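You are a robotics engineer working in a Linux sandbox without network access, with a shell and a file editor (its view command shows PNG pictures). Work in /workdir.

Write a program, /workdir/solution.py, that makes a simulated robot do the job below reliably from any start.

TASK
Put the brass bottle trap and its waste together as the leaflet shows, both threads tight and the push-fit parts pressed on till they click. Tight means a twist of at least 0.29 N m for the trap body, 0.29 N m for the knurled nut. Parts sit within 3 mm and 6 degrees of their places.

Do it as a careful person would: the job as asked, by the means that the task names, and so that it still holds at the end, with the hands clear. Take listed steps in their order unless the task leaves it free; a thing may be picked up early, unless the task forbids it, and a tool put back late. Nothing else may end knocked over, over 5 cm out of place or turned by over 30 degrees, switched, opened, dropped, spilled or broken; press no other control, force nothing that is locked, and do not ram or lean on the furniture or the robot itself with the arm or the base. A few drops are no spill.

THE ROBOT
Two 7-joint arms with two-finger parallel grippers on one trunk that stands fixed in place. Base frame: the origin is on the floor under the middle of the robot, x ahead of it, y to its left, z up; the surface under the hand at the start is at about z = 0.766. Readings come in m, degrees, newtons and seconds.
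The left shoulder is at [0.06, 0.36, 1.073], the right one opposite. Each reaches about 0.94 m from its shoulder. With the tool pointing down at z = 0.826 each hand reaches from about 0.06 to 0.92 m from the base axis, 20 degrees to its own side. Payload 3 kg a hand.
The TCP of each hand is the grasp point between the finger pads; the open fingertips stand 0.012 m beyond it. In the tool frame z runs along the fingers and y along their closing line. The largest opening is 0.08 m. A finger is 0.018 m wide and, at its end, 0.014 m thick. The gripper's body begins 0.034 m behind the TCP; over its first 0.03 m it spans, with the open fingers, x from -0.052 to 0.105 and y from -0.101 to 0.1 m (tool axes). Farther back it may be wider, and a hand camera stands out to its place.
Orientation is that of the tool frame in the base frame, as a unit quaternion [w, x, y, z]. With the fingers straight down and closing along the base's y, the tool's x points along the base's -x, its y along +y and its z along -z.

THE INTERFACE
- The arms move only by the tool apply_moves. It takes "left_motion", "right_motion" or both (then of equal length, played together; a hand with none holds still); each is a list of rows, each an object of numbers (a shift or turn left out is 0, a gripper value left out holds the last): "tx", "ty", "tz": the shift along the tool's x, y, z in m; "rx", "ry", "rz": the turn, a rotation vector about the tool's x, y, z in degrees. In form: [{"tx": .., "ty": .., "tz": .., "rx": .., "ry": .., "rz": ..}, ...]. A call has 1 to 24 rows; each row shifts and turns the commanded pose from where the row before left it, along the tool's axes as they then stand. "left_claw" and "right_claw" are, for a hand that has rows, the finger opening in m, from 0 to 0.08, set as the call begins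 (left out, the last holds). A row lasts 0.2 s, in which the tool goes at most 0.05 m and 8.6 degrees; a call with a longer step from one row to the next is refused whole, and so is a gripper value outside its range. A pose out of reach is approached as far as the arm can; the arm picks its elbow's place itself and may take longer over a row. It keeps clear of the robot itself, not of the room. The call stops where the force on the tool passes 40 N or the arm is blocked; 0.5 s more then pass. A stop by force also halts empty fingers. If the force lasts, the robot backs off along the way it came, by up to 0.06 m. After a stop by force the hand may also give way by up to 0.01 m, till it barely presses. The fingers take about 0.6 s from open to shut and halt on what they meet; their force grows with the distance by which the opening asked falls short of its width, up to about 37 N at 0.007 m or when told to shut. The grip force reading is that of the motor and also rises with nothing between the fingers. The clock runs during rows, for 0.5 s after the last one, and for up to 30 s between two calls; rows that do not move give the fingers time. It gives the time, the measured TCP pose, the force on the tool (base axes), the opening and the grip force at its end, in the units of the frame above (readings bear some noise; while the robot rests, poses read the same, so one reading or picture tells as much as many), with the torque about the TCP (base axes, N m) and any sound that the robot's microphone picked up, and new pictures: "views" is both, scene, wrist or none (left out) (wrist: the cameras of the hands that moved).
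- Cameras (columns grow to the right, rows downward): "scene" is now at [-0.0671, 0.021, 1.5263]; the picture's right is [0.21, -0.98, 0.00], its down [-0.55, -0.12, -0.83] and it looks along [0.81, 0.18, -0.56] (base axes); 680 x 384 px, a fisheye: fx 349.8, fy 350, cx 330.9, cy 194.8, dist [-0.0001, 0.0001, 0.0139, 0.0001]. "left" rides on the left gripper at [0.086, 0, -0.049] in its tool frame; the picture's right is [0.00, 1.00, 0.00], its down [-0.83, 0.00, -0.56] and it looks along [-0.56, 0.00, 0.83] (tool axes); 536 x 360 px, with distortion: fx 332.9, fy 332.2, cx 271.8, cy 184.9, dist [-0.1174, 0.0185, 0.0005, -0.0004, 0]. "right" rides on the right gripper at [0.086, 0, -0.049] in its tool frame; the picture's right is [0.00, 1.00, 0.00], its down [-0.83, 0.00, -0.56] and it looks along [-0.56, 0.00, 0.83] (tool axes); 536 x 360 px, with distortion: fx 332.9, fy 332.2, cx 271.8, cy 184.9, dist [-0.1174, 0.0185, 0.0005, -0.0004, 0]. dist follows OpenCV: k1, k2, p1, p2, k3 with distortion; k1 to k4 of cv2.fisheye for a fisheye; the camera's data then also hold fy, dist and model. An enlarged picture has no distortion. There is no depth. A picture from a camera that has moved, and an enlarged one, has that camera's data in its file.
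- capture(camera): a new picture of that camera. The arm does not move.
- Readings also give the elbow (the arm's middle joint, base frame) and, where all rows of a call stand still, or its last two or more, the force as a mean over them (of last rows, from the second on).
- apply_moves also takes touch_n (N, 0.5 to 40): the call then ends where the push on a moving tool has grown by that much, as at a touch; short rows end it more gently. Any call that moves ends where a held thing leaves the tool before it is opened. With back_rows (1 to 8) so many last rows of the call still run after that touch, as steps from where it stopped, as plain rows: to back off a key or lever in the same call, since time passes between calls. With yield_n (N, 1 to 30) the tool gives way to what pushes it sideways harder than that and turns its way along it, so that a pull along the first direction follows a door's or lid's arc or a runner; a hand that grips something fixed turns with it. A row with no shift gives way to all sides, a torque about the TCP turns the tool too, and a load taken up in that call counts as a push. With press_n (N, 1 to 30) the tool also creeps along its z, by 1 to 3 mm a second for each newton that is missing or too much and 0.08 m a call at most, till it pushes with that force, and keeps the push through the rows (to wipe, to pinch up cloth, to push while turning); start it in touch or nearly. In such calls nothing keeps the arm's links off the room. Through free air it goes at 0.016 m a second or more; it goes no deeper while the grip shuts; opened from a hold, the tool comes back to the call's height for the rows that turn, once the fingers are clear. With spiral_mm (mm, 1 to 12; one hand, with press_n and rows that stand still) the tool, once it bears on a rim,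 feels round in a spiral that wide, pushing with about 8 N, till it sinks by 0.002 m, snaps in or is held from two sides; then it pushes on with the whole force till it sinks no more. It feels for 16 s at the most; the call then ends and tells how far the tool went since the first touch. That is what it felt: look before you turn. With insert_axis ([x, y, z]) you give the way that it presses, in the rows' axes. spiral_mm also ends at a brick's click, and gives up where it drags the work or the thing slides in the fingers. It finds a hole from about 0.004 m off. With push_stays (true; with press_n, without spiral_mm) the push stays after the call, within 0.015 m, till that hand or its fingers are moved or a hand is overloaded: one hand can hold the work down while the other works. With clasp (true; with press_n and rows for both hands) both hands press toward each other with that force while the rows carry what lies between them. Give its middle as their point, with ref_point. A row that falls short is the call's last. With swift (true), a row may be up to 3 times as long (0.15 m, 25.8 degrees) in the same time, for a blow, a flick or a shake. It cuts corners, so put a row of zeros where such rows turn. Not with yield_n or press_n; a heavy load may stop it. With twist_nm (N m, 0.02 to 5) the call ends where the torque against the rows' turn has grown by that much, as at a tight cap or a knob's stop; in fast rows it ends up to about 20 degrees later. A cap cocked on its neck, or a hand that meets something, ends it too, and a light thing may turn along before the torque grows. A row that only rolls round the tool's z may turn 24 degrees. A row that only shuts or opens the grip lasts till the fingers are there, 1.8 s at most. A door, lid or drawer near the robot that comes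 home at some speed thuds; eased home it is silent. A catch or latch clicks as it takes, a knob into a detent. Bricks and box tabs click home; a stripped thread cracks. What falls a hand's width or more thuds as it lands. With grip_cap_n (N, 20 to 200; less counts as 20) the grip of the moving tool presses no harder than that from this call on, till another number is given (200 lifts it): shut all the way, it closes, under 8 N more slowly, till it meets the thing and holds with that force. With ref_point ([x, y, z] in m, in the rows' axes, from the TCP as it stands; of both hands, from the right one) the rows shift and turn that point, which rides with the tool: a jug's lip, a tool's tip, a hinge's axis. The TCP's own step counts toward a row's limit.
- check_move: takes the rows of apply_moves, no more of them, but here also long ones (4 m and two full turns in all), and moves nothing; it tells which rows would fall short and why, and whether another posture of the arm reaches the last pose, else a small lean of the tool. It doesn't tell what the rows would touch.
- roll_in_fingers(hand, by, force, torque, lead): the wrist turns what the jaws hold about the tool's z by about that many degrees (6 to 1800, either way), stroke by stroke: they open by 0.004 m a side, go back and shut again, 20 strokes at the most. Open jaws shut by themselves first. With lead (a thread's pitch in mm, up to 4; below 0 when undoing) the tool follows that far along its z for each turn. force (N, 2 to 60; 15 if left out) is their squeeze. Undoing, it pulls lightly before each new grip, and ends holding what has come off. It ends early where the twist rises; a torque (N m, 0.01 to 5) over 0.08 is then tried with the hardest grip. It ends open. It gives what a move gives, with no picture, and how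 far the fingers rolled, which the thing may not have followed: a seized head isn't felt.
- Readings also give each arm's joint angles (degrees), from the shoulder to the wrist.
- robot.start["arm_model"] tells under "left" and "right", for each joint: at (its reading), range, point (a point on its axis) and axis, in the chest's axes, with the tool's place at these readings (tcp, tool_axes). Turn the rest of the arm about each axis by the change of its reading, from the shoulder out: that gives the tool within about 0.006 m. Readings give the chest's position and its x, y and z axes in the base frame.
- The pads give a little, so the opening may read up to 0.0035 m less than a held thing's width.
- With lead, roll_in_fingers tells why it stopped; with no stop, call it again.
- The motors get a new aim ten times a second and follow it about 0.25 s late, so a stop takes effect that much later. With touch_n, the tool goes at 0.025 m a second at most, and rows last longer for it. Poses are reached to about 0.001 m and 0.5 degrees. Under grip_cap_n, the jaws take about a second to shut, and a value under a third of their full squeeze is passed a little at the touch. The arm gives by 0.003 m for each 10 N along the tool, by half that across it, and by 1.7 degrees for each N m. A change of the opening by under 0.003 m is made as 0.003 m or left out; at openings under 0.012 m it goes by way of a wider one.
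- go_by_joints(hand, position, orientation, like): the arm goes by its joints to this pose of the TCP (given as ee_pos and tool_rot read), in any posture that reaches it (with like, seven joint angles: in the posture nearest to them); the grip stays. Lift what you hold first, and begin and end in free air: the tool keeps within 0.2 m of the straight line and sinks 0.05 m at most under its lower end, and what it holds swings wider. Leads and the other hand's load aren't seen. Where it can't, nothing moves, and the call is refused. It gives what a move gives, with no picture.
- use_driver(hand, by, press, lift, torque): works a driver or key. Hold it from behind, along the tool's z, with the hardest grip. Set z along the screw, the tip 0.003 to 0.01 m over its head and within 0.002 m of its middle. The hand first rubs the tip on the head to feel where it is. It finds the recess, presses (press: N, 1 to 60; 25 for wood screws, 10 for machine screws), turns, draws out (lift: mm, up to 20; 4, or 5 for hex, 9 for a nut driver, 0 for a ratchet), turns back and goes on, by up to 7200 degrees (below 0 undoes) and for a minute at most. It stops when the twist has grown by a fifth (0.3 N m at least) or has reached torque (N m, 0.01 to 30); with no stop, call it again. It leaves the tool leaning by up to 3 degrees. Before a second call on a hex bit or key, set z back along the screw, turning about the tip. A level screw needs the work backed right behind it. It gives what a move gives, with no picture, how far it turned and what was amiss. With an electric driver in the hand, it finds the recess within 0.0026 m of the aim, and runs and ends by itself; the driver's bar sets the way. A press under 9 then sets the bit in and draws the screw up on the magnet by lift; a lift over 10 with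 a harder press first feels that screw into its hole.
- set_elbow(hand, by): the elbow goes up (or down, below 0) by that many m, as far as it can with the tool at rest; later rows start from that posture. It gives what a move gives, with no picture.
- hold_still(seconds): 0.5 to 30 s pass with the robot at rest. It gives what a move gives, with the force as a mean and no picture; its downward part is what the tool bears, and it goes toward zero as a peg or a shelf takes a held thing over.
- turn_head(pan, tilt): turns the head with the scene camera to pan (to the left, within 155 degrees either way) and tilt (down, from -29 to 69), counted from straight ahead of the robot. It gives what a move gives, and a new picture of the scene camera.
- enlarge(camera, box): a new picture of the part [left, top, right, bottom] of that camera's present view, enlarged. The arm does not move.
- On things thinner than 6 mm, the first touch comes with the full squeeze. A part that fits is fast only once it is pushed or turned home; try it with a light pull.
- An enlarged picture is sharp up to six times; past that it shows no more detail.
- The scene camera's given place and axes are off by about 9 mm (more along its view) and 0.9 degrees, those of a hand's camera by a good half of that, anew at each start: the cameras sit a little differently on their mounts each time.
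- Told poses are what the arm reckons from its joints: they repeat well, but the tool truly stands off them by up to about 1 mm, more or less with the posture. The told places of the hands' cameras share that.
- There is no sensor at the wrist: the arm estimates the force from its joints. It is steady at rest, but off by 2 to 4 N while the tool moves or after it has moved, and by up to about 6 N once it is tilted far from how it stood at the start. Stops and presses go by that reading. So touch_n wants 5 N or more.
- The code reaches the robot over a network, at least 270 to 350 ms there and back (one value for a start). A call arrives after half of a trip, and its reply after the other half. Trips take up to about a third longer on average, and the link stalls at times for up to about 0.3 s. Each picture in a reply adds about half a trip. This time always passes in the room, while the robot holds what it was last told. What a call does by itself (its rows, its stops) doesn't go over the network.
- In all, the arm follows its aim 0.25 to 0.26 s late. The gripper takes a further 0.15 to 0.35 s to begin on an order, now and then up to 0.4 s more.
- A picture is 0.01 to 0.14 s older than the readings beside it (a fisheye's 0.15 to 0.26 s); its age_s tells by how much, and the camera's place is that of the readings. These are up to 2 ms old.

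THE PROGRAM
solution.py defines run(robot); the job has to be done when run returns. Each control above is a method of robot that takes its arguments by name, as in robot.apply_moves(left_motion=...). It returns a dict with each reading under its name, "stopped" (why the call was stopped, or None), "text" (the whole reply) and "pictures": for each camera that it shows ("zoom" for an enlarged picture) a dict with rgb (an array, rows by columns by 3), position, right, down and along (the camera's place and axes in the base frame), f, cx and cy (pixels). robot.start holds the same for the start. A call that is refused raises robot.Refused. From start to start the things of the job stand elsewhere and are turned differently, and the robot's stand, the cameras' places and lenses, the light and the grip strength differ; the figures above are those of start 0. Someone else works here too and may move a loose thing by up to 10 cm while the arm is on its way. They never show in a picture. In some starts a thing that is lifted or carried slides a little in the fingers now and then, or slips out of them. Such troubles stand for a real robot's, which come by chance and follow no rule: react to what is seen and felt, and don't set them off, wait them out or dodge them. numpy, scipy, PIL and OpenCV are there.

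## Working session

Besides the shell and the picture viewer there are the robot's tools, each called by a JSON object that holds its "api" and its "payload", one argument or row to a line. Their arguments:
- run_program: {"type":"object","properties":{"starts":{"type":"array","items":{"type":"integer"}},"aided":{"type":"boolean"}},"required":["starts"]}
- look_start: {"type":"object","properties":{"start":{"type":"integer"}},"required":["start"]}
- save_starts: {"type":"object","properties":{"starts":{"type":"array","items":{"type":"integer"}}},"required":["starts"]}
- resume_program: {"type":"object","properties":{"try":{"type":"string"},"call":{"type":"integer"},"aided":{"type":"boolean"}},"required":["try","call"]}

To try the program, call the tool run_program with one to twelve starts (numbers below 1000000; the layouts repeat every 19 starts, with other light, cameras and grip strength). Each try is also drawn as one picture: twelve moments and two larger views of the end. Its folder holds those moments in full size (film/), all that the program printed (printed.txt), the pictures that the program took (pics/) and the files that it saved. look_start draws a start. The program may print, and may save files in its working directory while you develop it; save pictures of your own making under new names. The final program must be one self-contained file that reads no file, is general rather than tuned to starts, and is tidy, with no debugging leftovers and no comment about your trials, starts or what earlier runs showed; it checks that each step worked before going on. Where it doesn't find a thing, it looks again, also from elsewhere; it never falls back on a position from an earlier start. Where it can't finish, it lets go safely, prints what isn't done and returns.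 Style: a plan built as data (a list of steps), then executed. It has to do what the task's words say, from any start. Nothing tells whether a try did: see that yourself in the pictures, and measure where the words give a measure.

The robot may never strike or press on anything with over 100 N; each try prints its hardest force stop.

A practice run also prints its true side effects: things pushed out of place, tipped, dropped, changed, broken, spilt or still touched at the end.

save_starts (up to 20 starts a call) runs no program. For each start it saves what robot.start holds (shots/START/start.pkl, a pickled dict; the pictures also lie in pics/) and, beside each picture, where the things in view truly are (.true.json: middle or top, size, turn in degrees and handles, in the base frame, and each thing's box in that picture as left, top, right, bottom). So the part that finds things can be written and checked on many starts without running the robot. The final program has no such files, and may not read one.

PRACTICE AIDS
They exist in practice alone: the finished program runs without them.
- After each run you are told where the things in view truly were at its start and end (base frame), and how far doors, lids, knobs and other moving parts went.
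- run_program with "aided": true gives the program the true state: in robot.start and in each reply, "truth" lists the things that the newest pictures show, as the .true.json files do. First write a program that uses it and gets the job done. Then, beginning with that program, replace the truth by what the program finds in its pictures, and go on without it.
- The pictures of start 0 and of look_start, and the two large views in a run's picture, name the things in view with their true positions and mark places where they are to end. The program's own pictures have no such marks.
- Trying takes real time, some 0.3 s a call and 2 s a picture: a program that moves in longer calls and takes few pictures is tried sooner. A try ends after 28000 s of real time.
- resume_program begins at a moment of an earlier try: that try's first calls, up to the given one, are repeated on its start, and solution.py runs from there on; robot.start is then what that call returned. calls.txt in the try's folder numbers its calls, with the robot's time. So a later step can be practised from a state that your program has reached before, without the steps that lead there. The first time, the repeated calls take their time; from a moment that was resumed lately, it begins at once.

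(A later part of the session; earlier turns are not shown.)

View /workdir/runs/002_start1/pics/000_scene.png

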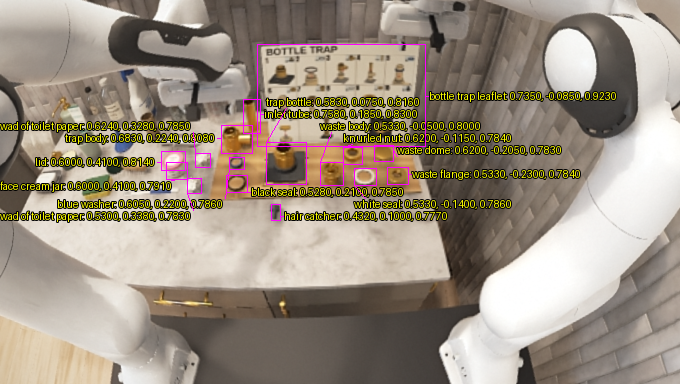

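```bash
cd /workdir; cat > survey.py <<'E'
import json,pickle,glob
for s in range(19):
    th={}
    for c in ['scene','left','right']:
        for t in json.load(open(f'shots/{s}/pics/000_{c}.true.json'))['things']:
            th[(t['name'],tuple(t['centre']))]=t
    d=pickle.load(open(f'shots/{s}/start.pkl','rb'))
    print('== start',s,d['left_ee_pos'],d['right_ee_pos'],d['head pan, tilt'])
    for k in sorted(th):
        t=th[k]; print('  ',t['name'].ljust(22),t['centre'],t['size'],t['yaw'],t['tilt'],t['foot_top_z'], {a:b for a,b in t.items() if a not in('name','centre','size','yaw','tilt','foot_top_z','box')} or '')
E
python3 survey.py | grep -v -e wad -e 'lid ' -e 'jar'
```

```text
== start 0 [0.5496, 0.3028, 1.0881] [0.6832, -0.1512, 1.0257] [12.3, 33.9]
   black seal             [0.528, 0.26, 0.785] [0.053, 0.053, 0.005] -90.0 0 [0.783, 0.788] 
   blue washer            [0.605, 0.27, 0.786] [0.039, 0.039, 0.007] -90.0 0 [0.783, 0.79] 
   bottle trap board      [0.638, 0.045, 0.779] [0.58, 0.31, 0.027] -90.0 0 [0.766, 0.793] 
   bottle trap leaflet    [0.735, -0.035, 0.923] [0.42, 0.115, 0.296] -90.0 0 [0.775, 1.071] 
   hair catcher           [0.618, 0.01, 0.793] [0.026, 0.026, 0.036] -90.0 0 [0.775, 0.811] 
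   inlet tube             [0.758, 0.235, 0.83] [0.031, 0.031, 0.11] -90.0 0 [0.775, 0.885] 
   knurled nut            [0.62, -0.065, 0.784] [0.049, 0.049, 0.019] -90.0 0 [0.775, 0.794] 
   trap body              [0.683, 0.274, 0.808] [0.084, 0.053, 0.066] -90.0 0 [0.775, 0.841] 
   waste body             [0.533, 0.0, 0.8] [0.057, 0.057, 0.05] -90.0 0 [0.775, 0.825] 
   waste dome             [0.62, -0.155, 0.783] [0.054, 0.054, 0.017] -90.0 0 [0.775, 0.792] 
   waste flange           [0.533, -0.18, 0.784] [0.057, 0.057, 0.018] -90.0 0 [0.775, 0.793] 
   white seal             [0.533, -0.09, 0.786] [0.057, 0.057, 0.006] -90.0 0 [0.783, 0.789] 
== start 1 [0.5406, 0.2287, 1.0298] [0.6464, -0.2652, 1.1216] [-3.7, 51.6]
   black seal             [0.528, 0.21, 0.785] [0.053, 0.053, 0.005] -90.0 0 [0.783, 0.788] 
   blue washer            [0.605, 0.22, 0.786] [0.039, 0.039, 0.007] -90.0 0 [0.783, 0.79] 
   bottle trap leaflet    [0.735, -0.085, 0.923] [0.42, 0.115, 0.296] -90.0 0 [0.775, 1.071] 
   hair catcher           [0.432, 0.1, 0.777] [0.026, 0.026, 0.036] 178.0 108 [0.759, 0.795] 
   inlet tube             [0.758, 0.185, 0.83] [0.031, 0.031, 0.11] -90.0 0 [0.775, 0.885] 
   knurled nut            [0.62, -0.115, 0.784] [0.049, 0.049, 0.019] -90.0 0 [0.775, 0.794] 
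   trap body              [0.683, 0.224, 0.808] [0.084, 0.053, 0.066] -90.0 0 [0.775, 0.841] 
   trap bottle            [0.583, 0.075, 0.816] [0.11, 0.11, 0.083] -90.0 0 [0.775, 0.858] 
   waste body             [0.533, -0.05, 0.8] [0.057, 0.057, 0.05] -90.0 0 [0.775, 0.825] 
   waste dome             [0.62, -0.205, 0.783] [0.054, 0.054, 0.017] -90.0 0 [0.775, 0.792] 
   waste flange           [0.533, -0.23, 0.784] [0.057, 0.057, 0.018] -90.0 0 [0.775, 0.793] 
   white seal             [0.533, -0.14, 0.786] [0.057, 0.057, 0.006] -90.0 0 [0.783, 0.789] 
== start 2 [0.4936, 0.2343, 1.0462] [0.5359, -0.2006, 1.0689] [-13.2, 48.0]
   black seal             [0.528, 0.26, 0.785] [0.053, 0.053, 0.005] -90.0 0 [0.783, 0.788] 
   blue washer            [0.605, 0.27, 0.786] [0.039, 0.039, 0.007] -90.0 0 [0.783, 0.79] 
   bottle trap board      [0.638, 0.045, 0.779] [0.58, 0.31, 0.027] -90.0 0 [0.766, 0.793] 
   bottle trap leaflet    [0.735, -0.035, 0.923] [0.42, 0.115, 0.296] -90.0 0 [0.775, 1.071] 
   hair catcher           [0.618, 0.01, 0.793] [0.026, 0.026, 0.036] -90.0 0 [0.775, 0.811] 
   inlet tube             [0.428, 0.088, 0.782] [0.031, 0.031, 0.11] -89.0 90 [0.766, 0.797] 
   knurled nut            [0.62, -0.065, 0.784] [0.049, 0.049, 0.019] -90.0 0 [0.775, 0.794] 
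   trap body              [0.683, 0.274, 0.808] [0.084, 0.053, 0.066] -90.0 0 [0.775, 0.841] 
   trap bottle            [0.583, 0.125, 0.816] [0.11, 0.11, 0.083] -90.0 0 [0.775, 0.858] 
   waste body             [0.533, 0.0, 0.8] [0.057, 0.057, 0.05] -90.0 0 [0.775, 0.825] 
   waste dome             [0.62, -0.155, 0.783] [0.054, 0.054, 0.017] -90.0 0 [0.775, 0.792] 
   waste flange           [0.533, -0.18, 0.784] [0.057, 0.057, 0.018] -90.0 0 [0.775, 0.793] 
   white seal             [0.533, -0.09, 0.786] [0.057, 0.057, 0.006] -90.0 0 [0.783, 0.789] 
== start 3 [0.6179, 0.1698, 1.0321] [0.539, -0.3055, 1.0871] [1.6, 38.2]
   black seal             [0.528, 0.11, 0.785] [0.053, 0.053, 0.005] -90.0 0 [0.783, 0.788] 
   blue washer            [0.605, 0.12, 0.786] [0.039, 0.039, 0.007] -90.0 0 [0.783, 0.79] 
   bottle trap leaflet    [0.735, -0.185, 0.923] [0.42, 0.115, 0.296] -90.0 0 [0.775, 1.071] 
   hair catcher           [0.618, -0.14, 0.793] [0.026, 0.026, 0.036] -90.0 0 [0.775, 0.811] 
   inlet tube             [0.758, 0.085, 0.83] [0.031, 0.031, 0.11] -90.0 0 [0.775, 0.885] 
   knurled nut            [0.62, -0.215, 0.784] [0.049, 0.049, 0.019] -90.0 0 [0.775, 0.794] 
   measuring jug          [0.855, 0.195, 0.838] [0.173, 0.12, 0.145] -94.0 0 [0.766, 0.911] {'handles': [[0.849, 0.115, 0.846]]}
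   trap body              [0.683, 0.124, 0.808] [0.084, 0.053, 0.066] -90.0 0 [0.775, 0.841] 
   waste body             [0.533, -0.15, 0.8] [0.057, 0.057, 0.05] -90.0 0 [0.775, 0.825] 
   waste dome             [0.62, -0.305, 0.783] [0.054, 0.054, 0.017] -90.0 0 [0.775, 0.792] 
   waste flange           [0.533, -0.33, 0.784] [0.057, 0.057, 0.018] -90.0 0 [0.775, 0.793] 
   white seal             [0.533, -0.24, 0.786] [0.057, 0.057, 0.006] -90.0 0 [0.783, 0.789] 
== start 4 [0.5984, 0.3137, 1.0647] [0.4663, -0.2342, 1.0643] [-15.0, 52.7]
   black seal             [0.528, 0.21, 0.785] [0.053, 0.053, 0.005] -90.0 0 [0.783, 0.788] 
   blue washer            [0.605, 0.22, 0.786] [0.039, 0.039, 0.007] -90.0 0 [0.783, 0.79] 
   hair catcher           [0.618, -0.04, 0.793] [0.026, 0.026, 0.036] -90.0 0 [0.775, 0.811] 
   inlet tube             [0.758, 0.185, 0.83] [0.031, 0.031, 0.11] -90.0 0 [0.775, 0.885] 
   knurled nut            [0.62, -0.115, 0.784] [0.049, 0.049, 0.019] -90.0 0 [0.775, 0.794] 
   salts scoop            [0.715, 0.43, 0.781] [0.149, 0.049, 0.03] 85.0 0 [0.766, 0.796] {'handles': [[0.72, 0.474, 0.783]]}
   toothbrush             [0.52, 0.48, 0.774] [0.19, 0.015, 0.017] 92.0 0 [0.766, 0.783] {'handles': [[0.521, 0.442, 0.77]]}
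   trap body              [0.683, 0.224, 0.808] [0.084, 0.053, 0.066] -90.0 0 [0.775, 0.841] 
   waste body             [0.533, -0.05, 0.8] [0.057, 0.057, 0.05] -90.0 0 [0.775, 0.825] 
   waste dome             [0.62, -0.205, 0.783] [0.054, 0.054, 0.017] -90.0 0 [0.775, 0.792] 
   waste flange           [0.533, -0.23, 0.784] [0.057, 0.057, 0.018] -90.0 0 [0.775, 0.793] 
   white seal             [0.533, -0.14, 0.786] [0.057, 0.057, 0.006] -90.0 0 [0.783, 0.789] 
== start 5 [0.5447, 0.2278, 1.0393] [0.5477, -0.3303, 1.0639] [-5.0, 52.4]
   black seal             [0.628, 0.16, 0.785] [0.053, 0.053, 0.005] -90.0 0 [0.783, 0.788] 
   blue washer            [0.705, 0.17, 0.786] [0.039, 0.039, 0.007] -90.0 0 [0.783, 0.79] 
   hair catcher           [0.718, -0.09, 0.793] [0.026, 0.026, 0.036] -90.0 0 [0.775, 0.811] 
   inlet tube             [0.858, 0.135, 0.83] [0.031, 0.031, 0.11] -90.0 0 [0.775, 0.885] 
   knurled nut            [0.72, -0.165, 0.784] [0.049, 0.049, 0.019] -90.0 0 [0.775, 0.794] 
   toothbrush             [0.62, 0.43, 0.774] [0.19, 0.015, 0.017] 92.0 0 [0.766, 0.783] {'handles': [[0.621, 0.392, 0.77]]}
   trap body              [0.783, 0.174, 0.808] [0.084, 0.053, 0.066] -90.0 0 [0.775, 0.841] 
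   trap bottle            [0.683, 0.025, 0.816] [0.11, 0.11, 0.083] -90.0 0 [0.775, 0.858] 
   waste body             [0.633, -0.1, 0.8] [0.057, 0.057, 0.05] -90.0 0 [0.775, 0.825] 
   waste dome             [0.72, -0.255, 0.783] [0.054, 0.054, 0.017] -90.0 0 [0.775, 0.792] 
   waste flange           [0.633, -0.28, 0.784] [0.057, 0.057, 0.018] -90.0 0 [0.775, 0.793] 
   white seal             [0.633, -0.19, 0.786] [0.057, 0.057, 0.006] -90.0 0 [0.783, 0.789] 
== start 6 [0.5873, 0.3619, 1.1272] [0.505, -0.1657, 1.0591] [18.9, 52.3]
   black seal             [0.628, 0.26, 0.785] [0.053, 0.053, 0.005] -90.0 0 [0.783, 0.788] 
   blue washer            [0.705, 0.27, 0.786] [0.039, 0.039, 0.007] -90.0 0 [0.783, 0.79] 
   bottle trap leaflet    [0.835, -0.035, 0.923] [0.42, 0.115, 0.296] -90.0 0 [0.775, 1.071] 
   hair catcher           [0.718, 0.01, 0.793] [0.026, 0.026, 0.036] -90.0 0 [0.775, 0.811] 
   inlet tube             [0.858, 0.235, 0.83] [0.031, 0.031, 0.11] -90.0 0 [0.775, 0.885] 
   knurled nut            [0.72, -0.065, 0.784] [0.049, 0.049, 0.019] -90.0 0 [0.775, 0.794] 
   toothbrush             [0.62, 0.53, 0.774] [0.19, 0.015, 0.017] 92.0 0 [0.766, 0.783] {'handles': [[0.621, 0.492, 0.77]]}
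   trap body              [0.783, 0.274, 0.808] [0.084, 0.053, 0.066] -90.0 0 [0.775, 0.841] 
   waste body             [0.633, 0.0, 0.8] [0.057, 0.057, 0.05] -90.0 0 [0.775, 0.825] 
   waste dome             [0.72, -0.155, 0.783] [0.054, 0.054, 0.017] -90.0 0 [0.775, 0.792] 
   waste flange           [0.633, -0.18, 0.784] [0.057, 0.057, 0.018] -90.0 0 [0.775, 0.793] 
   white seal             [0.633, -0.09, 0.786] [0.057, 0.057, 0.006] -90.0 0 [0.783, 0.789] 
== start 7 [0.6254, 0.1997, 1.0792] [0.4738, -0.2768, 1.0222] [-1.9, 52.0]
   black seal             [0.528, 0.16, 0.785] [0.053, 0.053, 0.005] -90.0 0 [0.783, 0.788] 
   blue washer            [0.605, 0.17, 0.786] [0.039, 0.039, 0.007] -90.0 0 [0.783, 0.79] 
   bottle trap leaflet    [0.735, -0.135, 0.923] [0.42, 0.115, 0.296] -90.0 0 [0.775, 1.071] 
   hair catcher           [0.618, -0.09, 0.793] [0.026, 0.026, 0.036] -90.0 0 [0.775, 0.811] 
   inlet tube             [0.758, 0.135, 0.83] [0.031, 0.031, 0.11] -90.0 0 [0.775, 0.885] 
   knurled nut            [0.62, -0.165, 0.784] [0.049, 0.049, 0.019] -90.0 0 [0.775, 0.794] 
   measuring jug          [0.855, 0.245, 0.838] [0.173, 0.12, 0.145] -94.0 0 [0.766, 0.911] {'handles': [[0.849, 0.165, 0.846]]}
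   trap body              [0.683, 0.174, 0.808] [0.084, 0.053, 0.066] -90.0 0 [0.775, 0.841] 
   waste body             [0.533, -0.1, 0.8] [0.057, 0.057, 0.05] -90.0 0 [0.775, 0.825] 
   waste dome             [0.62, -0.255, 0.783] [0.054, 0.054, 0.017] -90.0 0 [0.775, 0.792] 
   waste flange           [0.533, -0.28, 0.784] [0.057, 0.057, 0.018] -90.0 0 [0.775, 0.793] 
   white seal             [0.533, -0.19, 0.786] [0.057, 0.057, 0.006] -90.0 0 [0.783, 0.789] 
== start 8 [0.5652, 0.1999, 1.0965] [0.4767, -0.2362, 1.1139] [0.7, 38.7]
   black seal             [0.578, 0.21, 0.785] [0.053, 0.053, 0.005] -90.0 0 [0.783, 0.788] 
   blue washer            [0.655, 0.22, 0.786] [0.039, 0.039, 0.007] -90.0 0 [0.783, 0.79] 
   bottle trap board      [0.688, -0.005, 0.779] [0.58, 0.31, 0.027] -90.0 0 [0.766, 0.793] 
   hair catcher           [0.668, -0.04, 0.793] [0.026, 0.026, 0.036] -90.0 0 [0.775, 0.811] 
   inlet tube             [0.808, 0.185, 0.83] [0.031, 0.031, 0.11] -90.0 0 [0.775, 0.885] 
   knurled nut            [0.67, -0.115, 0.784] [0.049, 0.049, 0.019] -90.0 0 [0.775, 0.794] 
   trap body              [0.733, 0.224, 0.808] [0.084, 0.053, 0.066] -90.0 0 [0.775, 0.841] 
   trap bottle            [0.633, 0.075, 0.816] [0.11, 0.11, 0.083] -90.0 0 [0.775, 0.858] 
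   waste body             [0.583, -0.05, 0.8] [0.057, 0.057, 0.05] -90.0 0 [0.775, 0.825] 
   waste dome             [0.67, -0.205, 0.783] [0.054, 0.054, 0.017] -90.0 0 [0.775, 0.792] 
   waste flange           [0.583, -0.23, 0.784] [0.057, 0.057, 0.018] -90.0 0 [0.775, 0.793] 
   white seal             [0.583, -0.14, 0.786] [0.057, 0.057, 0.006] -90.0 0 [0.783, 0.789] 
== start 9 [0.5741, 0.3143, 1.0654] [0.6195, -0.2789, 1.0898] [3.2, 48.2]
   black seal             [0.628, 0.21, 0.785] [0.053, 0.053, 0.005] -90.0 0 [0.783, 0.788] 
   blue washer            [0.705, 0.22, 0.786] [0.039, 0.039, 0.007] -90.0 0 [0.783, 0.79] 
   bottle trap leaflet    [0.835, -0.085, 0.923] [0.42, 0.115, 0.296] -90.0 0 [0.775, 1.071] 
   hair catcher           [0.718, -0.04, 0.793] [0.026, 0.026, 0.036] -90.0 0 [0.775, 0.811] 
   inlet tube             [0.858, 0.185, 0.83] [0.031, 0.031, 0.11] -90.0 0 [0.775, 0.885] 
   knurled nut            [0.72, -0.115, 0.784] [0.049, 0.049, 0.019] -90.0 0 [0.775, 0.794] 
   toothbrush             [0.62, 0.48, 0.774] [0.19, 0.015, 0.017] 92.0 0 [0.766, 0.783] {'handles': [[0.621, 0.442, 0.77]]}
   trap body              [0.783, 0.224, 0.808] [0.084, 0.053, 0.066] -90.0 0 [0.775, 0.841] 
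   waste body             [0.633, -0.05, 0.8] [0.057, 0.057, 0.05] -90.0 0 [0.775, 0.825] 
   waste dome             [0.72, -0.205, 0.783] [0.054, 0.054, 0.017] -90.0 0 [0.775, 0.792] 
   waste flange           [0.633, -0.23, 0.784] [0.057, 0.057, 0.018] -90.0 0 [0.775, 0.793] 
   white seal             [0.633, -0.14, 0.786] [0.057, 0.057, 0.006] -90.0 0 [0.783, 0.789] 
== start 10 [0.4994, 0.2195, 1.1174] [0.6019, -0.1646, 1.0189] [-8.9, 56.6]
   black seal             [0.528, 0.21, 0.785] [0.053, 0.053, 0.005] -90.0 0 [0.783, 0.788] 
   blue washer            [0.605, 0.22, 0.786] [0.039, 0.039, 0.007] -90.0 0 [0.783, 0.79] 
   bottle trap board      [0.638, -0.005, 0.779] [0.58, 0.31, 0.027] -90.0 0 [0.766, 0.793] 
   bottle trap leaflet    [0.735, -0.085, 0.923] [0.42, 0.115, 0.296] -90.0 0 [0.775, 1.071] 
   hair catcher           [0.618, -0.04, 0.793] [0.026, 0.026, 0.036] -90.0 0 [0.775, 0.811] 
   inlet tube             [0.758, 0.185, 0.83] [0.031, 0.031, 0.11] -90.0 0 [0.775, 0.885] 
   knurled nut            [0.62, -0.115, 0.784] [0.049, 0.049, 0.019] -90.0 0 [0.775, 0.794] 
   trap body              [0.683, 0.224, 0.808] [0.084, 0.053, 0.066] -90.0 0 [0.775, 0.841] 
   trap bottle            [0.583, 0.075, 0.816] [0.11, 0.11, 0.083] -90.0 0 [0.775, 0.858] 
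   waste body             [0.533, -0.05, 0.8] [0.057, 0.057, 0.05] -90.0 0 [0.775, 0.825] 
   waste dome             [0.62, -0.205, 0.783] [0.054, 0.054, 0.017] -90.0 0 [0.775, 0.792] 
   waste flange           [0.533, -0.23, 0.784] [0.057, 0.057, 0.018] -90.0 0 [0.775, 0.793] 
   white seal             [0.533, -0.14, 0.786] [0.057, 0.057, 0.006] -90.0 0 [0.783, 0.789] 
== start 11 [0.5879, 0.2385, 1.1271] [0.4687, -0.2526, 1.1256] [-9.1, 49.9]
   black seal             [0.628, 0.16, 0.785] [0.053, 0.053, 0.005] -90.0 0 [0.783, 0.788] 
   blue washer            [0.705, 0.17, 0.786] [0.039, 0.039, 0.007] -90.0 0 [0.783, 0.79] 
   hair catcher           [0.718, -0.09, 0.793] [0.026, 0.026, 0.036] -90.0 0 [0.775, 0.811] 
   inlet tube             [0.858, 0.135, 0.83] [0.031, 0.031, 0.11] -90.0 0 [0.775, 0.885] 
   knurled nut            [0.72, -0.165, 0.784] [0.049, 0.049, 0.019] -90.0 0 [0.775, 0.794] 
   toothbrush             [0.62, 0.43, 0.774] [0.19, 0.015, 0.017] 92.0 0 [0.766, 0.783] {'handles': [[0.621, 0.392, 0.77]]}
   trap body              [0.783, 0.174, 0.808] [0.084, 0.053, 0.066] -90.0 0 [0.775, 0.841] 
   trap bottle            [0.683, 0.025, 0.816] [0.11, 0.11, 0.083] -90.0 0 [0.775, 0.858] 
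   waste body             [0.633, -0.1, 0.8] [0.057, 0.057, 0.05] -90.0 0 [0.775, 0.825] 
   waste dome             [0.72, -0.255, 0.783] [0.054, 0.054, 0.017] -90.0 0 [0.775, 0.792] 
   waste flange           [0.633, -0.28, 0.784] [0.057, 0.057, 0.018] -90.0 0 [0.775, 0.793] 
   white seal             [0.633, -0.19, 0.786] [0.057, 0.057, 0.006] -90.0 0 [0.783, 0.789] 
== start 12 [0.4715, 0.2739, 1.0937] [0.5175, -0.1602, 1.0717] [9.3, 50.8]
   black seal             [0.628, 0.26, 0.785] [0.053, 0.053, 0.005] -90.0 0 [0.783, 0.788] 
   blue washer            [0.705, 0.27, 0.786] [0.039, 0.039, 0.007] -90.0 0 [0.783, 0.79] 
   bottle trap board      [0.738, 0.045, 0.779] [0.58, 0.31, 0.027] -90.0 0 [0.766, 0.793] 
   bottle trap leaflet    [0.835, -0.035, 0.923] [0.42, 0.115, 0.296] -90.0 0 [0.775, 1.071] 
   hair catcher           [0.718, 0.01, 0.793] [0.026, 0.026, 0.036] -90.0 0 [0.775, 0.811] 
   inlet tube             [0.858, 0.235, 0.83] [0.031, 0.031, 0.11] -90.0 0 [0.775, 0.885] 
   knurled nut            [0.72, -0.065, 0.784] [0.049, 0.049, 0.019] -90.0 0 [0.775, 0.794] 
   trap body              [0.783, 0.274, 0.808] [0.084, 0.053, 0.066] -90.0 0 [0.775, 0.841] 
   trap bottle            [0.683, 0.125, 0.816] [0.11, 0.11, 0.083] -90.0 0 [0.775, 0.858] 
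   waste body             [0.633, 0.0, 0.8] [0.057, 0.057, 0.05] -90.0 0 [0.775, 0.825] 
   waste dome             [0.72, -0.155, 0.783] [0.054, 0.054, 0.017] -90.0 0 [0.775, 0.792] 
   waste flange           [0.633, -0.18, 0.784] [0.057, 0.057, 0.018] -90.0 0 [0.775, 0.793] 
   white seal             [0.633, -0.09, 0.786] [0.057, 0.057, 0.006] -90.0 0 [0.783, 0.789] 
== start 13 [0.6595, 0.2238, 1.0545] [0.6418, -0.2584, 1.128] [-2.9, 50.3]
   black seal             [0.528, 0.16, 0.785] [0.053, 0.053, 0.005] -90.0 0 [0.783, 0.788] 
   blue washer            [0.605, 0.17, 0.786] [0.039, 0.039, 0.007] -90.0 0 [0.783, 0.79] 
   bottle trap leaflet    [0.735, -0.135, 0.923] [0.42, 0.115, 0.296] -90.0 0 [0.775, 1.071] 
   hair catcher           [0.618, -0.09, 0.793] [0.026, 0.026, 0.036] -90.0 0 [0.775, 0.811] 
   inlet tube             [0.758, 0.135, 0.83] [0.031, 0.031, 0.11] -90.0 0 [0.775, 0.885] 
   knurled nut            [0.62, -0.165, 0.784] [0.049, 0.049, 0.019] -90.0 0 [0.775, 0.794] 
   measuring jug          [0.855, 0.245, 0.838] [0.173, 0.12, 0.145] -94.0 0 [0.766, 0.911] {'handles': [[0.849, 0.165, 0.846]]}
   trap body              [0.683, 0.174, 0.808] [0.084, 0.053, 0.066] -90.0 0 [0.775, 0.841] 
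   waste body             [0.533, -0.1, 0.8] [0.057, 0.057, 0.05] -90.0 0 [0.775, 0.825] 
   waste dome             [0.62, -0.255, 0.783] [0.054, 0.054, 0.017] -90.0 0 [0.775, 0.792] 
   waste flange           [0.533, -0.28, 0.784] [0.057, 0.057, 0.018] -90.0 0 [0.775, 0.793] 
   white seal             [0.533, -0.19, 0.786] [0.057, 0.057, 0.006] -90.0 0 [0.783, 0.789] 
== start 14 [0.5132, 0.2871, 1.0243] [0.5334, -0.1897, 1.1182] [-0.6, 38.8]
   black seal             [0.578, 0.21, 0.785] [0.053, 0.053, 0.005] -90.0 0 [0.783, 0.788] 
   blue washer            [0.655, 0.22, 0.786] [0.039, 0.039, 0.007] -90.0 0 [0.783, 0.79] 
   hair catcher           [0.668, -0.04, 0.793] [0.026, 0.026, 0.036] -90.0 0 [0.775, 0.811] 
   inlet tube             [0.808, 0.185, 0.83] [0.031, 0.031, 0.11] -90.0 0 [0.775, 0.885] 
   knurled nut            [0.67, -0.115, 0.784] [0.049, 0.049, 0.019] -90.0 0 [0.775, 0.794] 
   toothbrush             [0.57, 0.48, 0.774] [0.19, 0.015, 0.017] 92.0 0 [0.766, 0.783] {'handles': [[0.571, 0.442, 0.77]]}
   trap body              [0.733, 0.224, 0.808] [0.084, 0.053, 0.066] -90.0 0 [0.775, 0.841] 
   trap bottle            [0.633, 0.075, 0.816] [0.11, 0.11, 0.083] -90.0 0 [0.775, 0.858] 
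   waste body             [0.583, -0.05, 0.8] [0.057, 0.057, 0.05] -90.0 0 [0.775, 0.825] 
   waste dome             [0.67, -0.205, 0.783] [0.054, 0.054, 0.017] -90.0 0 [0.775, 0.792] 
   waste flange           [0.583, -0.23, 0.784] [0.057, 0.057, 0.018] -90.0 0 [0.775, 0.793] 
   white seal             [0.583, -0.14, 0.786] [0.057, 0.057, 0.006] -90.0 0 [0.783, 0.789] 
== start 15 [0.6548, 0.237, 1.124] [0.6409, -0.2709, 1.0382] [1.0, 34.5]
   black seal             [0.628, 0.21, 0.785] [0.053, 0.053, 0.005] -90.0 0 [0.783, 0.788] 
   blue washer            [0.705, 0.22, 0.786] [0.039, 0.039, 0.007] -90.0 0 [0.783, 0.79] 
   bottle trap leaflet    [0.835, -0.085, 0.923] [0.42, 0.115, 0.296] -90.0 0 [0.775, 1.071] 
   hair catcher           [0.718, -0.04, 0.793] [0.026, 0.026, 0.036] -90.0 0 [0.775, 0.811] 
   inlet tube             [0.858, 0.185, 0.83] [0.031, 0.031, 0.11] -90.0 0 [0.775, 0.885] 
   knurled nut            [0.72, -0.115, 0.784] [0.049, 0.049, 0.019] -90.0 0 [0.775, 0.794] 
   trap body              [0.783, 0.224, 0.808] [0.084, 0.053, 0.066] -90.0 0 [0.775, 0.841] 
   trap bottle            [0.683, 0.075, 0.816] [0.11, 0.11, 0.083] -90.0 0 [0.775, 0.858] 
   waste body             [0.633, -0.05, 0.8] [0.057, 0.057, 0.05] -90.0 0 [0.775, 0.825] 
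   waste dome             [0.72, -0.205, 0.783] [0.054, 0.054, 0.017] -90.0 0 [0.775, 0.792] 
   waste flange           [0.633, -0.23, 0.784] [0.057, 0.057, 0.018] -90.0 0 [0.775, 0.793] 
   white seal             [0.633, -0.14, 0.786] [0.057, 0.057, 0.006] -90.0 0 [0.783, 0.789] 
== start 16 [0.5488, 0.1882, 1.1145] [0.5746, -0.3419, 1.0594] [-7.6, 48.2]
   black seal             [0.528, 0.16, 0.785] [0.053, 0.053, 0.005] -90.0 0 [0.783, 0.788] 
   blue washer            [0.605, 0.17, 0.786] [0.039, 0.039, 0.007] -90.0 0 [0.783, 0.79] 
   bottle trap leaflet    [0.735, -0.135, 0.923] [0.42, 0.115, 0.296] -90.0 0 [0.775, 1.071] 
   hair catcher           [0.618, -0.09, 0.793] [0.026, 0.026, 0.036] -90.0 0 [0.775, 0.811] 
   inlet tube             [0.758, 0.135, 0.83] [0.031, 0.031, 0.11] -90.0 0 [0.775, 0.885] 
   knurled nut            [0.62, -0.165, 0.784] [0.049, 0.049, 0.019] -90.0 0 [0.775, 0.794] 
   trap body              [0.683, 0.174, 0.808] [0.084, 0.053, 0.066] -90.0 0 [0.775, 0.841] 
   trap bottle            [0.583, 0.025, 0.816] [0.11, 0.11, 0.083] -90.0 0 [0.775, 0.858] 
   waste body             [0.533, -0.1, 0.8] [0.057, 0.057, 0.05] -90.0 0 [0.775, 0.825] 
   waste dome             [0.62, -0.255, 0.783] [0.054, 0.054, 0.017] -90.0 0 [0.775, 0.792] 
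   waste flange           [0.533, -0.28, 0.784] [0.057, 0.057, 0.018] -90.0 0 [0.775, 0.793] 
   white seal             [0.533, -0.19, 0.786] [0.057, 0.057, 0.006] -90.0 0 [0.783, 0.789] 
== start 17 [0.5636, 0.2662, 1.0356] [0.5131, -0.2245, 1.05] [7.9, 19.7]
   black seal             [0.578, 0.21, 0.785] [0.053, 0.053, 0.005] -90.0 0 [0.783, 0.788] 
   blue washer            [0.655, 0.22, 0.786] [0.039, 0.039, 0.007] -90.0 0 [0.783, 0.79] 
   hair catcher           [0.668, -0.04, 0.793] [0.026, 0.026, 0.036] -90.0 0 [0.775, 0.811] 
   inlet tube             [0.808, 0.185, 0.83] [0.031, 0.031, 0.11] -90.0 0 [0.775, 0.885] 
   knurled nut            [0.67, -0.115, 0.784] [0.049, 0.049, 0.019] -90.0 0 [0.775, 0.794] 
   toothbrush             [0.57, 0.48, 0.774] [0.19, 0.015, 0.017] 92.0 0 [0.766, 0.783] {'handles': [[0.571, 0.442, 0.77]]}
   trap body              [0.733, 0.224, 0.808] [0.084, 0.053, 0.066] -90.0 0 [0.775, 0.841] 
   trap bottle            [0.633, 0.075, 0.816] [0.11, 0.11, 0.083] -90.0 0 [0.775, 0.858] 
   waste body             [0.583, -0.05, 0.8] [0.057, 0.057, 0.05] -90.0 0 [0.775, 0.825] 
   waste dome             [0.67, -0.205, 0.783] [0.054, 0.054, 0.017] -90.0 0 [0.775, 0.792] 
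   waste flange           [0.583, -0.23, 0.784] [0.057, 0.057, 0.018] -90.0 0 [0.775, 0.793] 
   white seal             [0.583, -0.14, 0.786] [0.057, 0.057, 0.006] -90.0 0 [0.783, 0.789] 
== start 18 [0.6034, 0.2665, 1.049] [0.6401, -0.2566, 1.0504] [12.6, 26.1]
   black seal             [0.628, 0.21, 0.785] [0.053, 0.053, 0.005] -90.0 0 [0.783, 0.788] 
   blue washer            [0.705, 0.22, 0.786] [0.039, 0.039, 0.007] -90.0 0 [0.783, 0.79] 
   bottle trap leaflet    [0.835, -0.085, 0.923] [0.42, 0.115, 0.296] -90.0 0 [0.775, 1.071] 
   hair catcher           [0.718, -0.04, 0.793] [0.026, 0.026, 0.036] -90.0 0 [0.775, 0.811] 
   inlet tube             [0.858, 0.185, 0.83] [0.031, 0.031, 0.11] -90.0 0 [0.775, 0.885] 
   knurled nut            [0.72, -0.115, 0.784] [0.049, 0.049, 0.019] -90.0 0 [0.775, 0.794] 
   trap body              [0.783, 0.224, 0.808] [0.084, 0.053, 0.066] -90.0 0 [0.775, 0.841] 
   trap bottle            [0.683, 0.075, 0.816] [0.11, 0.11, 0.083] -90.0 0 [0.775, 0.858] 
   waste body             [0.633, -0.05, 0.8] [0.057, 0.057, 0.05] -90.0 0 [0.775, 0.825] 
   waste dome             [0.72, -0.205, 0.783] [0.054, 0.054, 0.017] -90.0 0 [0.775, 0.792] 
   waste flange           [0.633, -0.23, 0.784] [0.057, 0.057, 0.018] -90.0 0 [0.775, 0.793] 
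   white seal             [0.633, -0.14, 0.786] [0.057, 0.057, 0.006] -90.0 0 [0.783, 0.789] 
```

```bash
cd /workdir; python3 -c "
import pickle,numpy as np
from PIL import Image
ims=[pickle.load(open(f'shots/{s}/start.pkl','rb'))['pictures']['scene']['rgb'] for s in range(19)]
ims.append(ims[0]*0)
for k in range(0,20,6):
    g=ims[k:k+6]
    while len(g)<6: g.append(ims[0]*0)
    Image.fromarray(np.vstack([np.hstack(g[i:i+2]) for i in (0,2,4)])).save(f'pics/all{k}.png')
"
```

```text
(no output)
```

View /workdir/pics/all0.png

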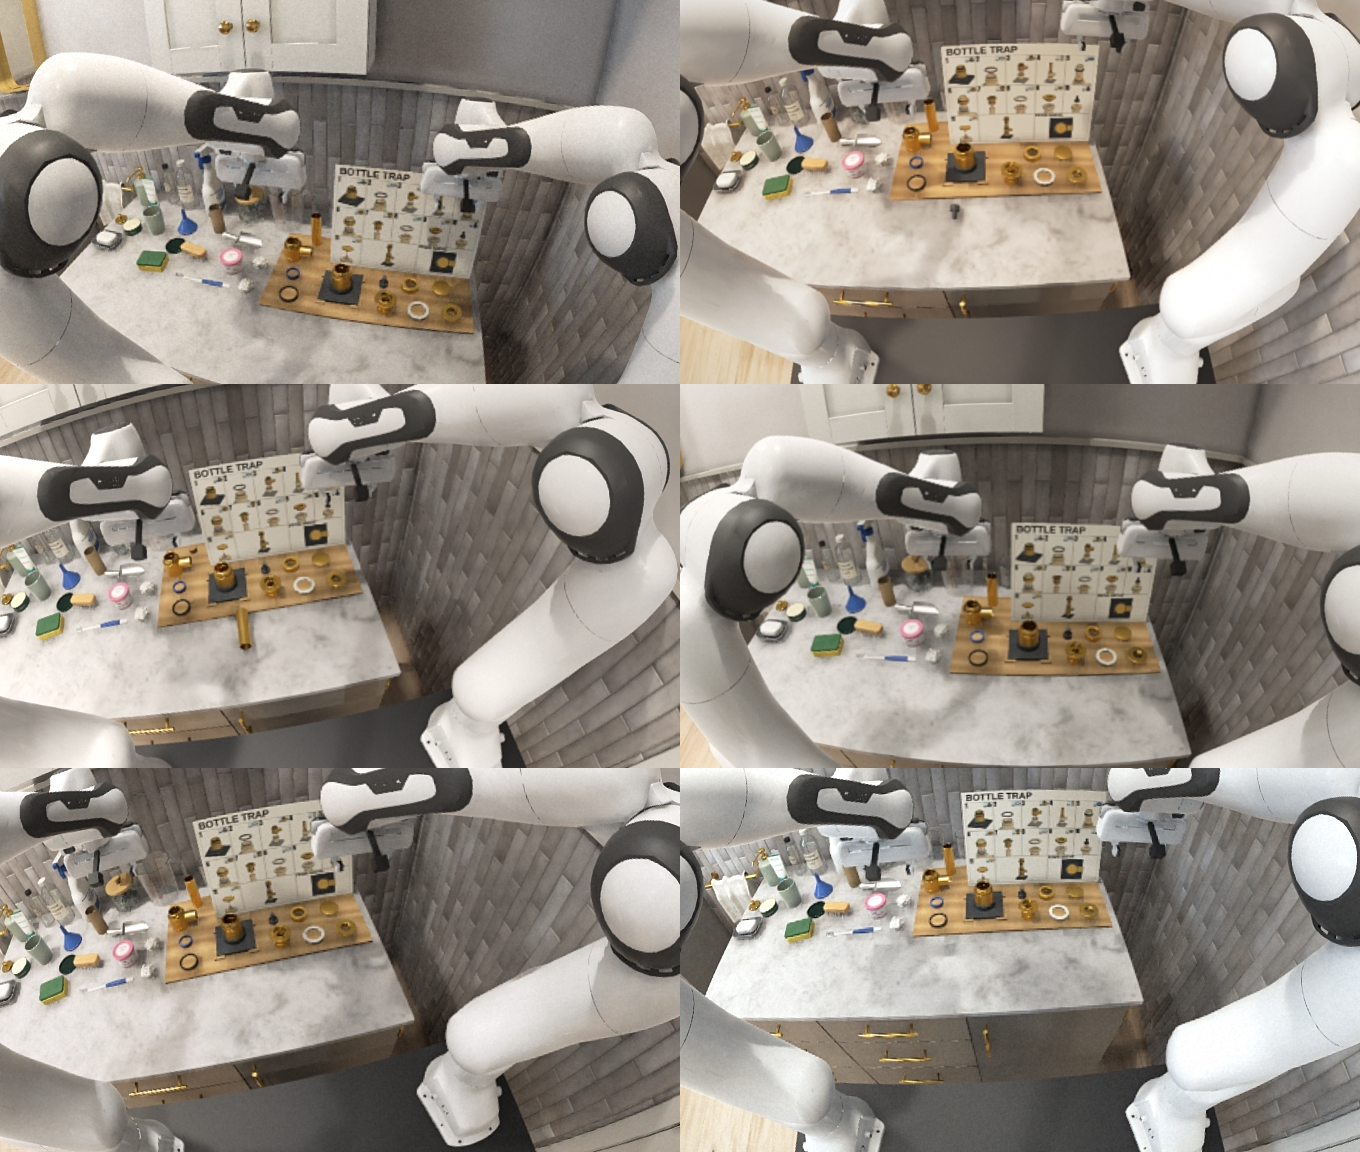

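View /workdir/pics/all6.png

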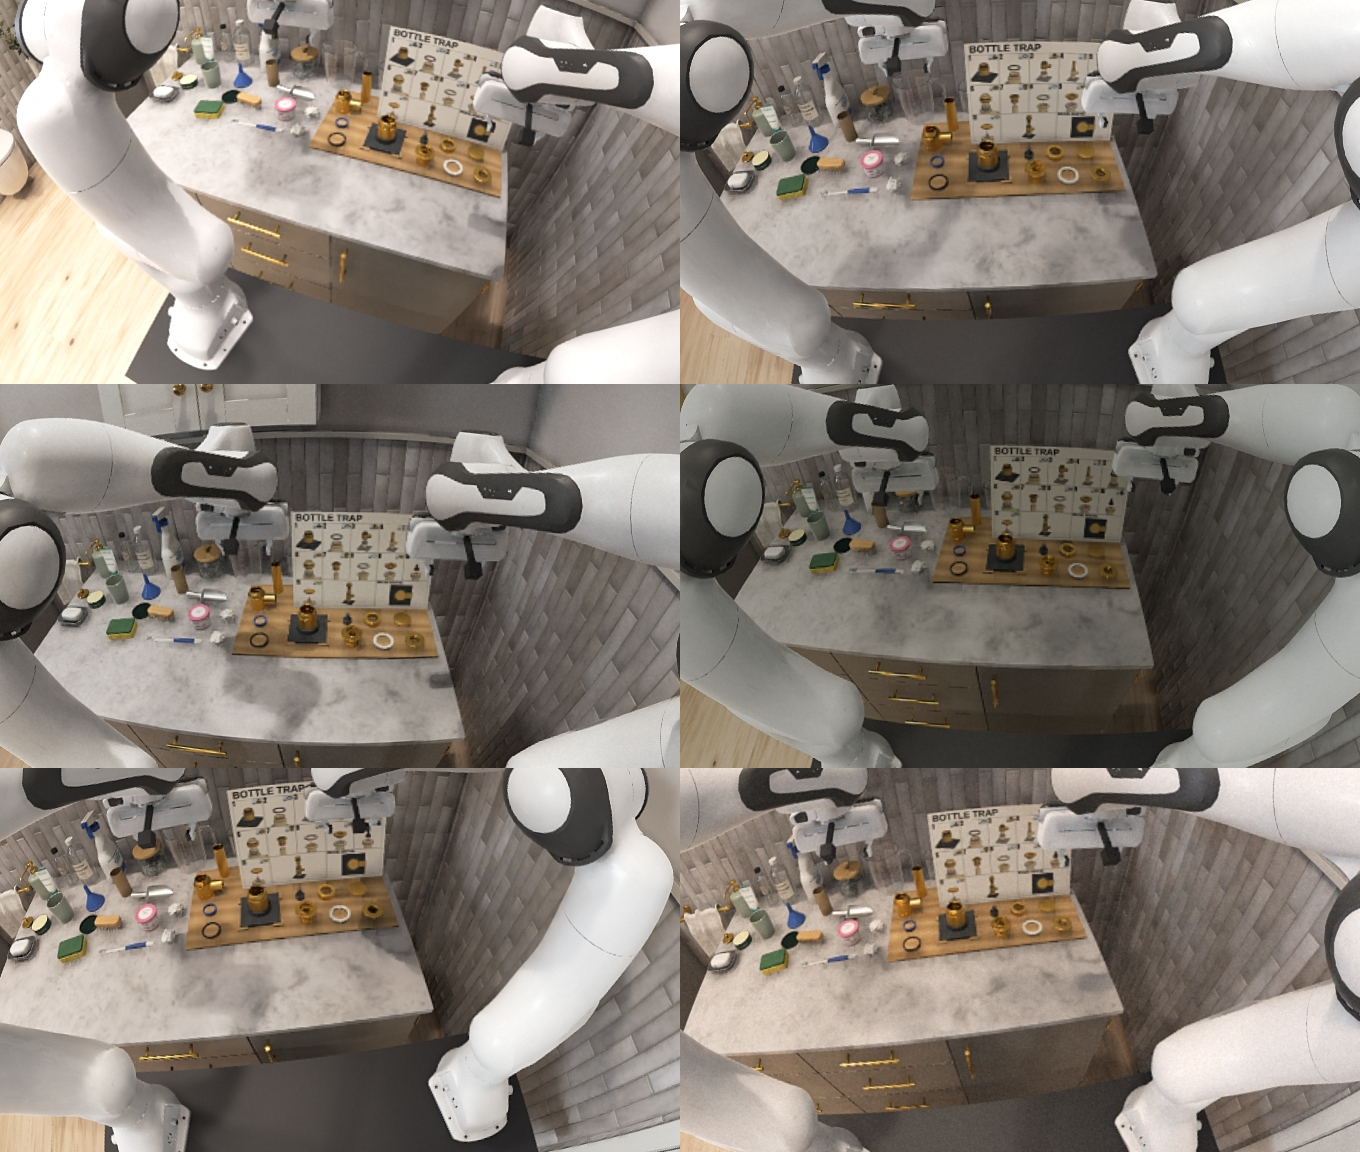

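View /workdir/pics/all12.png

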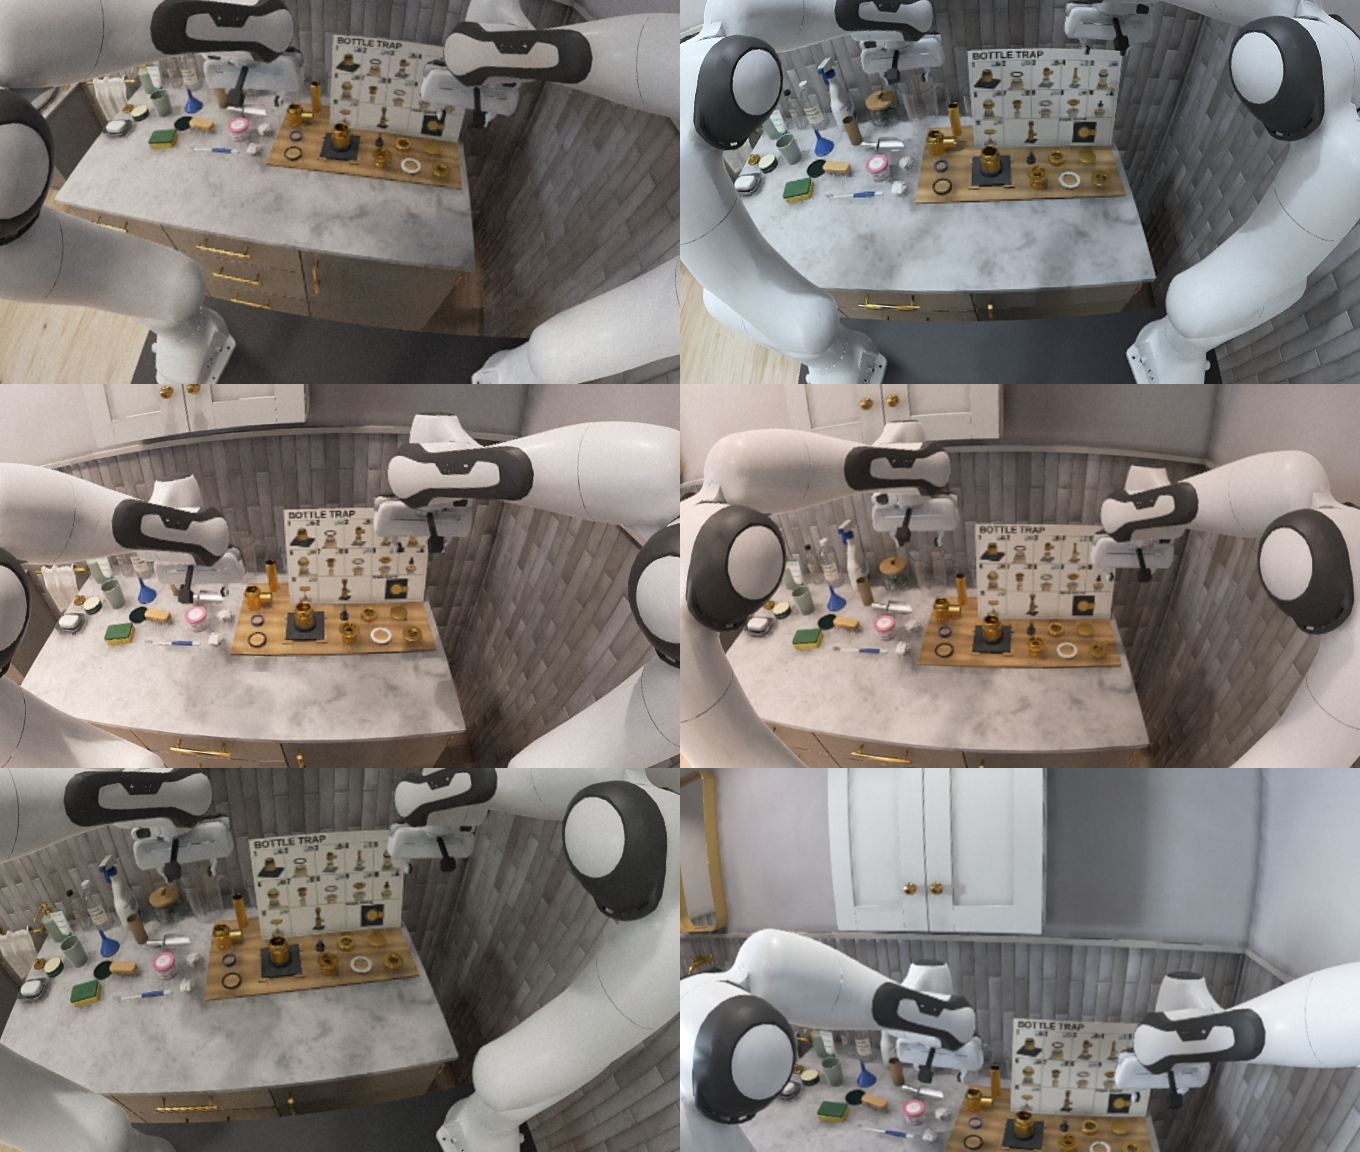

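```bash
cd /workdir; cat > solution.py <<'E'
import numpy as np, pickle
from PIL import Image
from scipy.spatial.transform import Rotation as Rot
def Rq(q): return Rot.from_quat([q[1],q[2],q[3],q[0]]).as_matrix()
def run(robot):
    st=robot.start
    print([m for m in dir(robot) if not m.startswith('_')])
    def mv(hand,p,R=None):
        nonlocal st
        p0=np.array(st[hand+'_ee_pos']);R0=Rq(st[hand+'_tool_rot'])
        if R is None: R=R0
        rv=Rot.from_matrix(R0.T@R).as_rotvec()
        n=int(max(np.linalg.norm(np.array(p)-p0)/0.04,np.degrees(np.linalg.norm(rv))/8,1))+1
        rows=[];Rc=R0
        for i in range(n):
            t=Rc.T@(np.array(p)-p0)/n; r=np.degrees(rv/n)
            rows.append(dict(tx=t[0],ty=t[1],tz=t[2],rx=r[0],ry=r[1],rz=r[2]))
            Rc=Rc@Rot.from_rotvec(rv/n).as_matrix()
        st=robot.apply_moves(**{hand+'_motion':rows})
        print(st['text'])
    mv('right',[0.45,-0.35,1.12]); mv('left',[0.45,0.45,1.12])
    r=robot.turn_head(pan=-4,tilt=37)
    for i,b in enumerate([[250,110,410,200],[250,160,410,250],[200,200,320,280],[300,200,420,280]]):
        r=robot.enlarge(camera='scene',box=b)
        print({k:v for k,v in r['pictures']['zoom'].items() if k!='rgb'}, r['pictures']['zoom']['rgb'].shape)
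    print(r['text'])
    D=Rq([0,0,1,0])
    Rt=Rot.from_euler('y',-35,degrees=True).as_matrix()@D
    mv('right',[0.5,-0.035,0.98],Rt)
    r=robot.capture(camera='right')
    for b in [[20,0,270,170],[260,0,510,170],[20,90,270,260],[260,90,510,260],[20,190,270,360],[260,190,510,360]]:
        r=robot.enlarge(camera='right',box=b)
        print({k:v for k,v in r['pictures']['zoom'].items() if k!='rgb'}, r['pictures']['zoom']['rgb'].shape)
E
```

```text
(no output)
```

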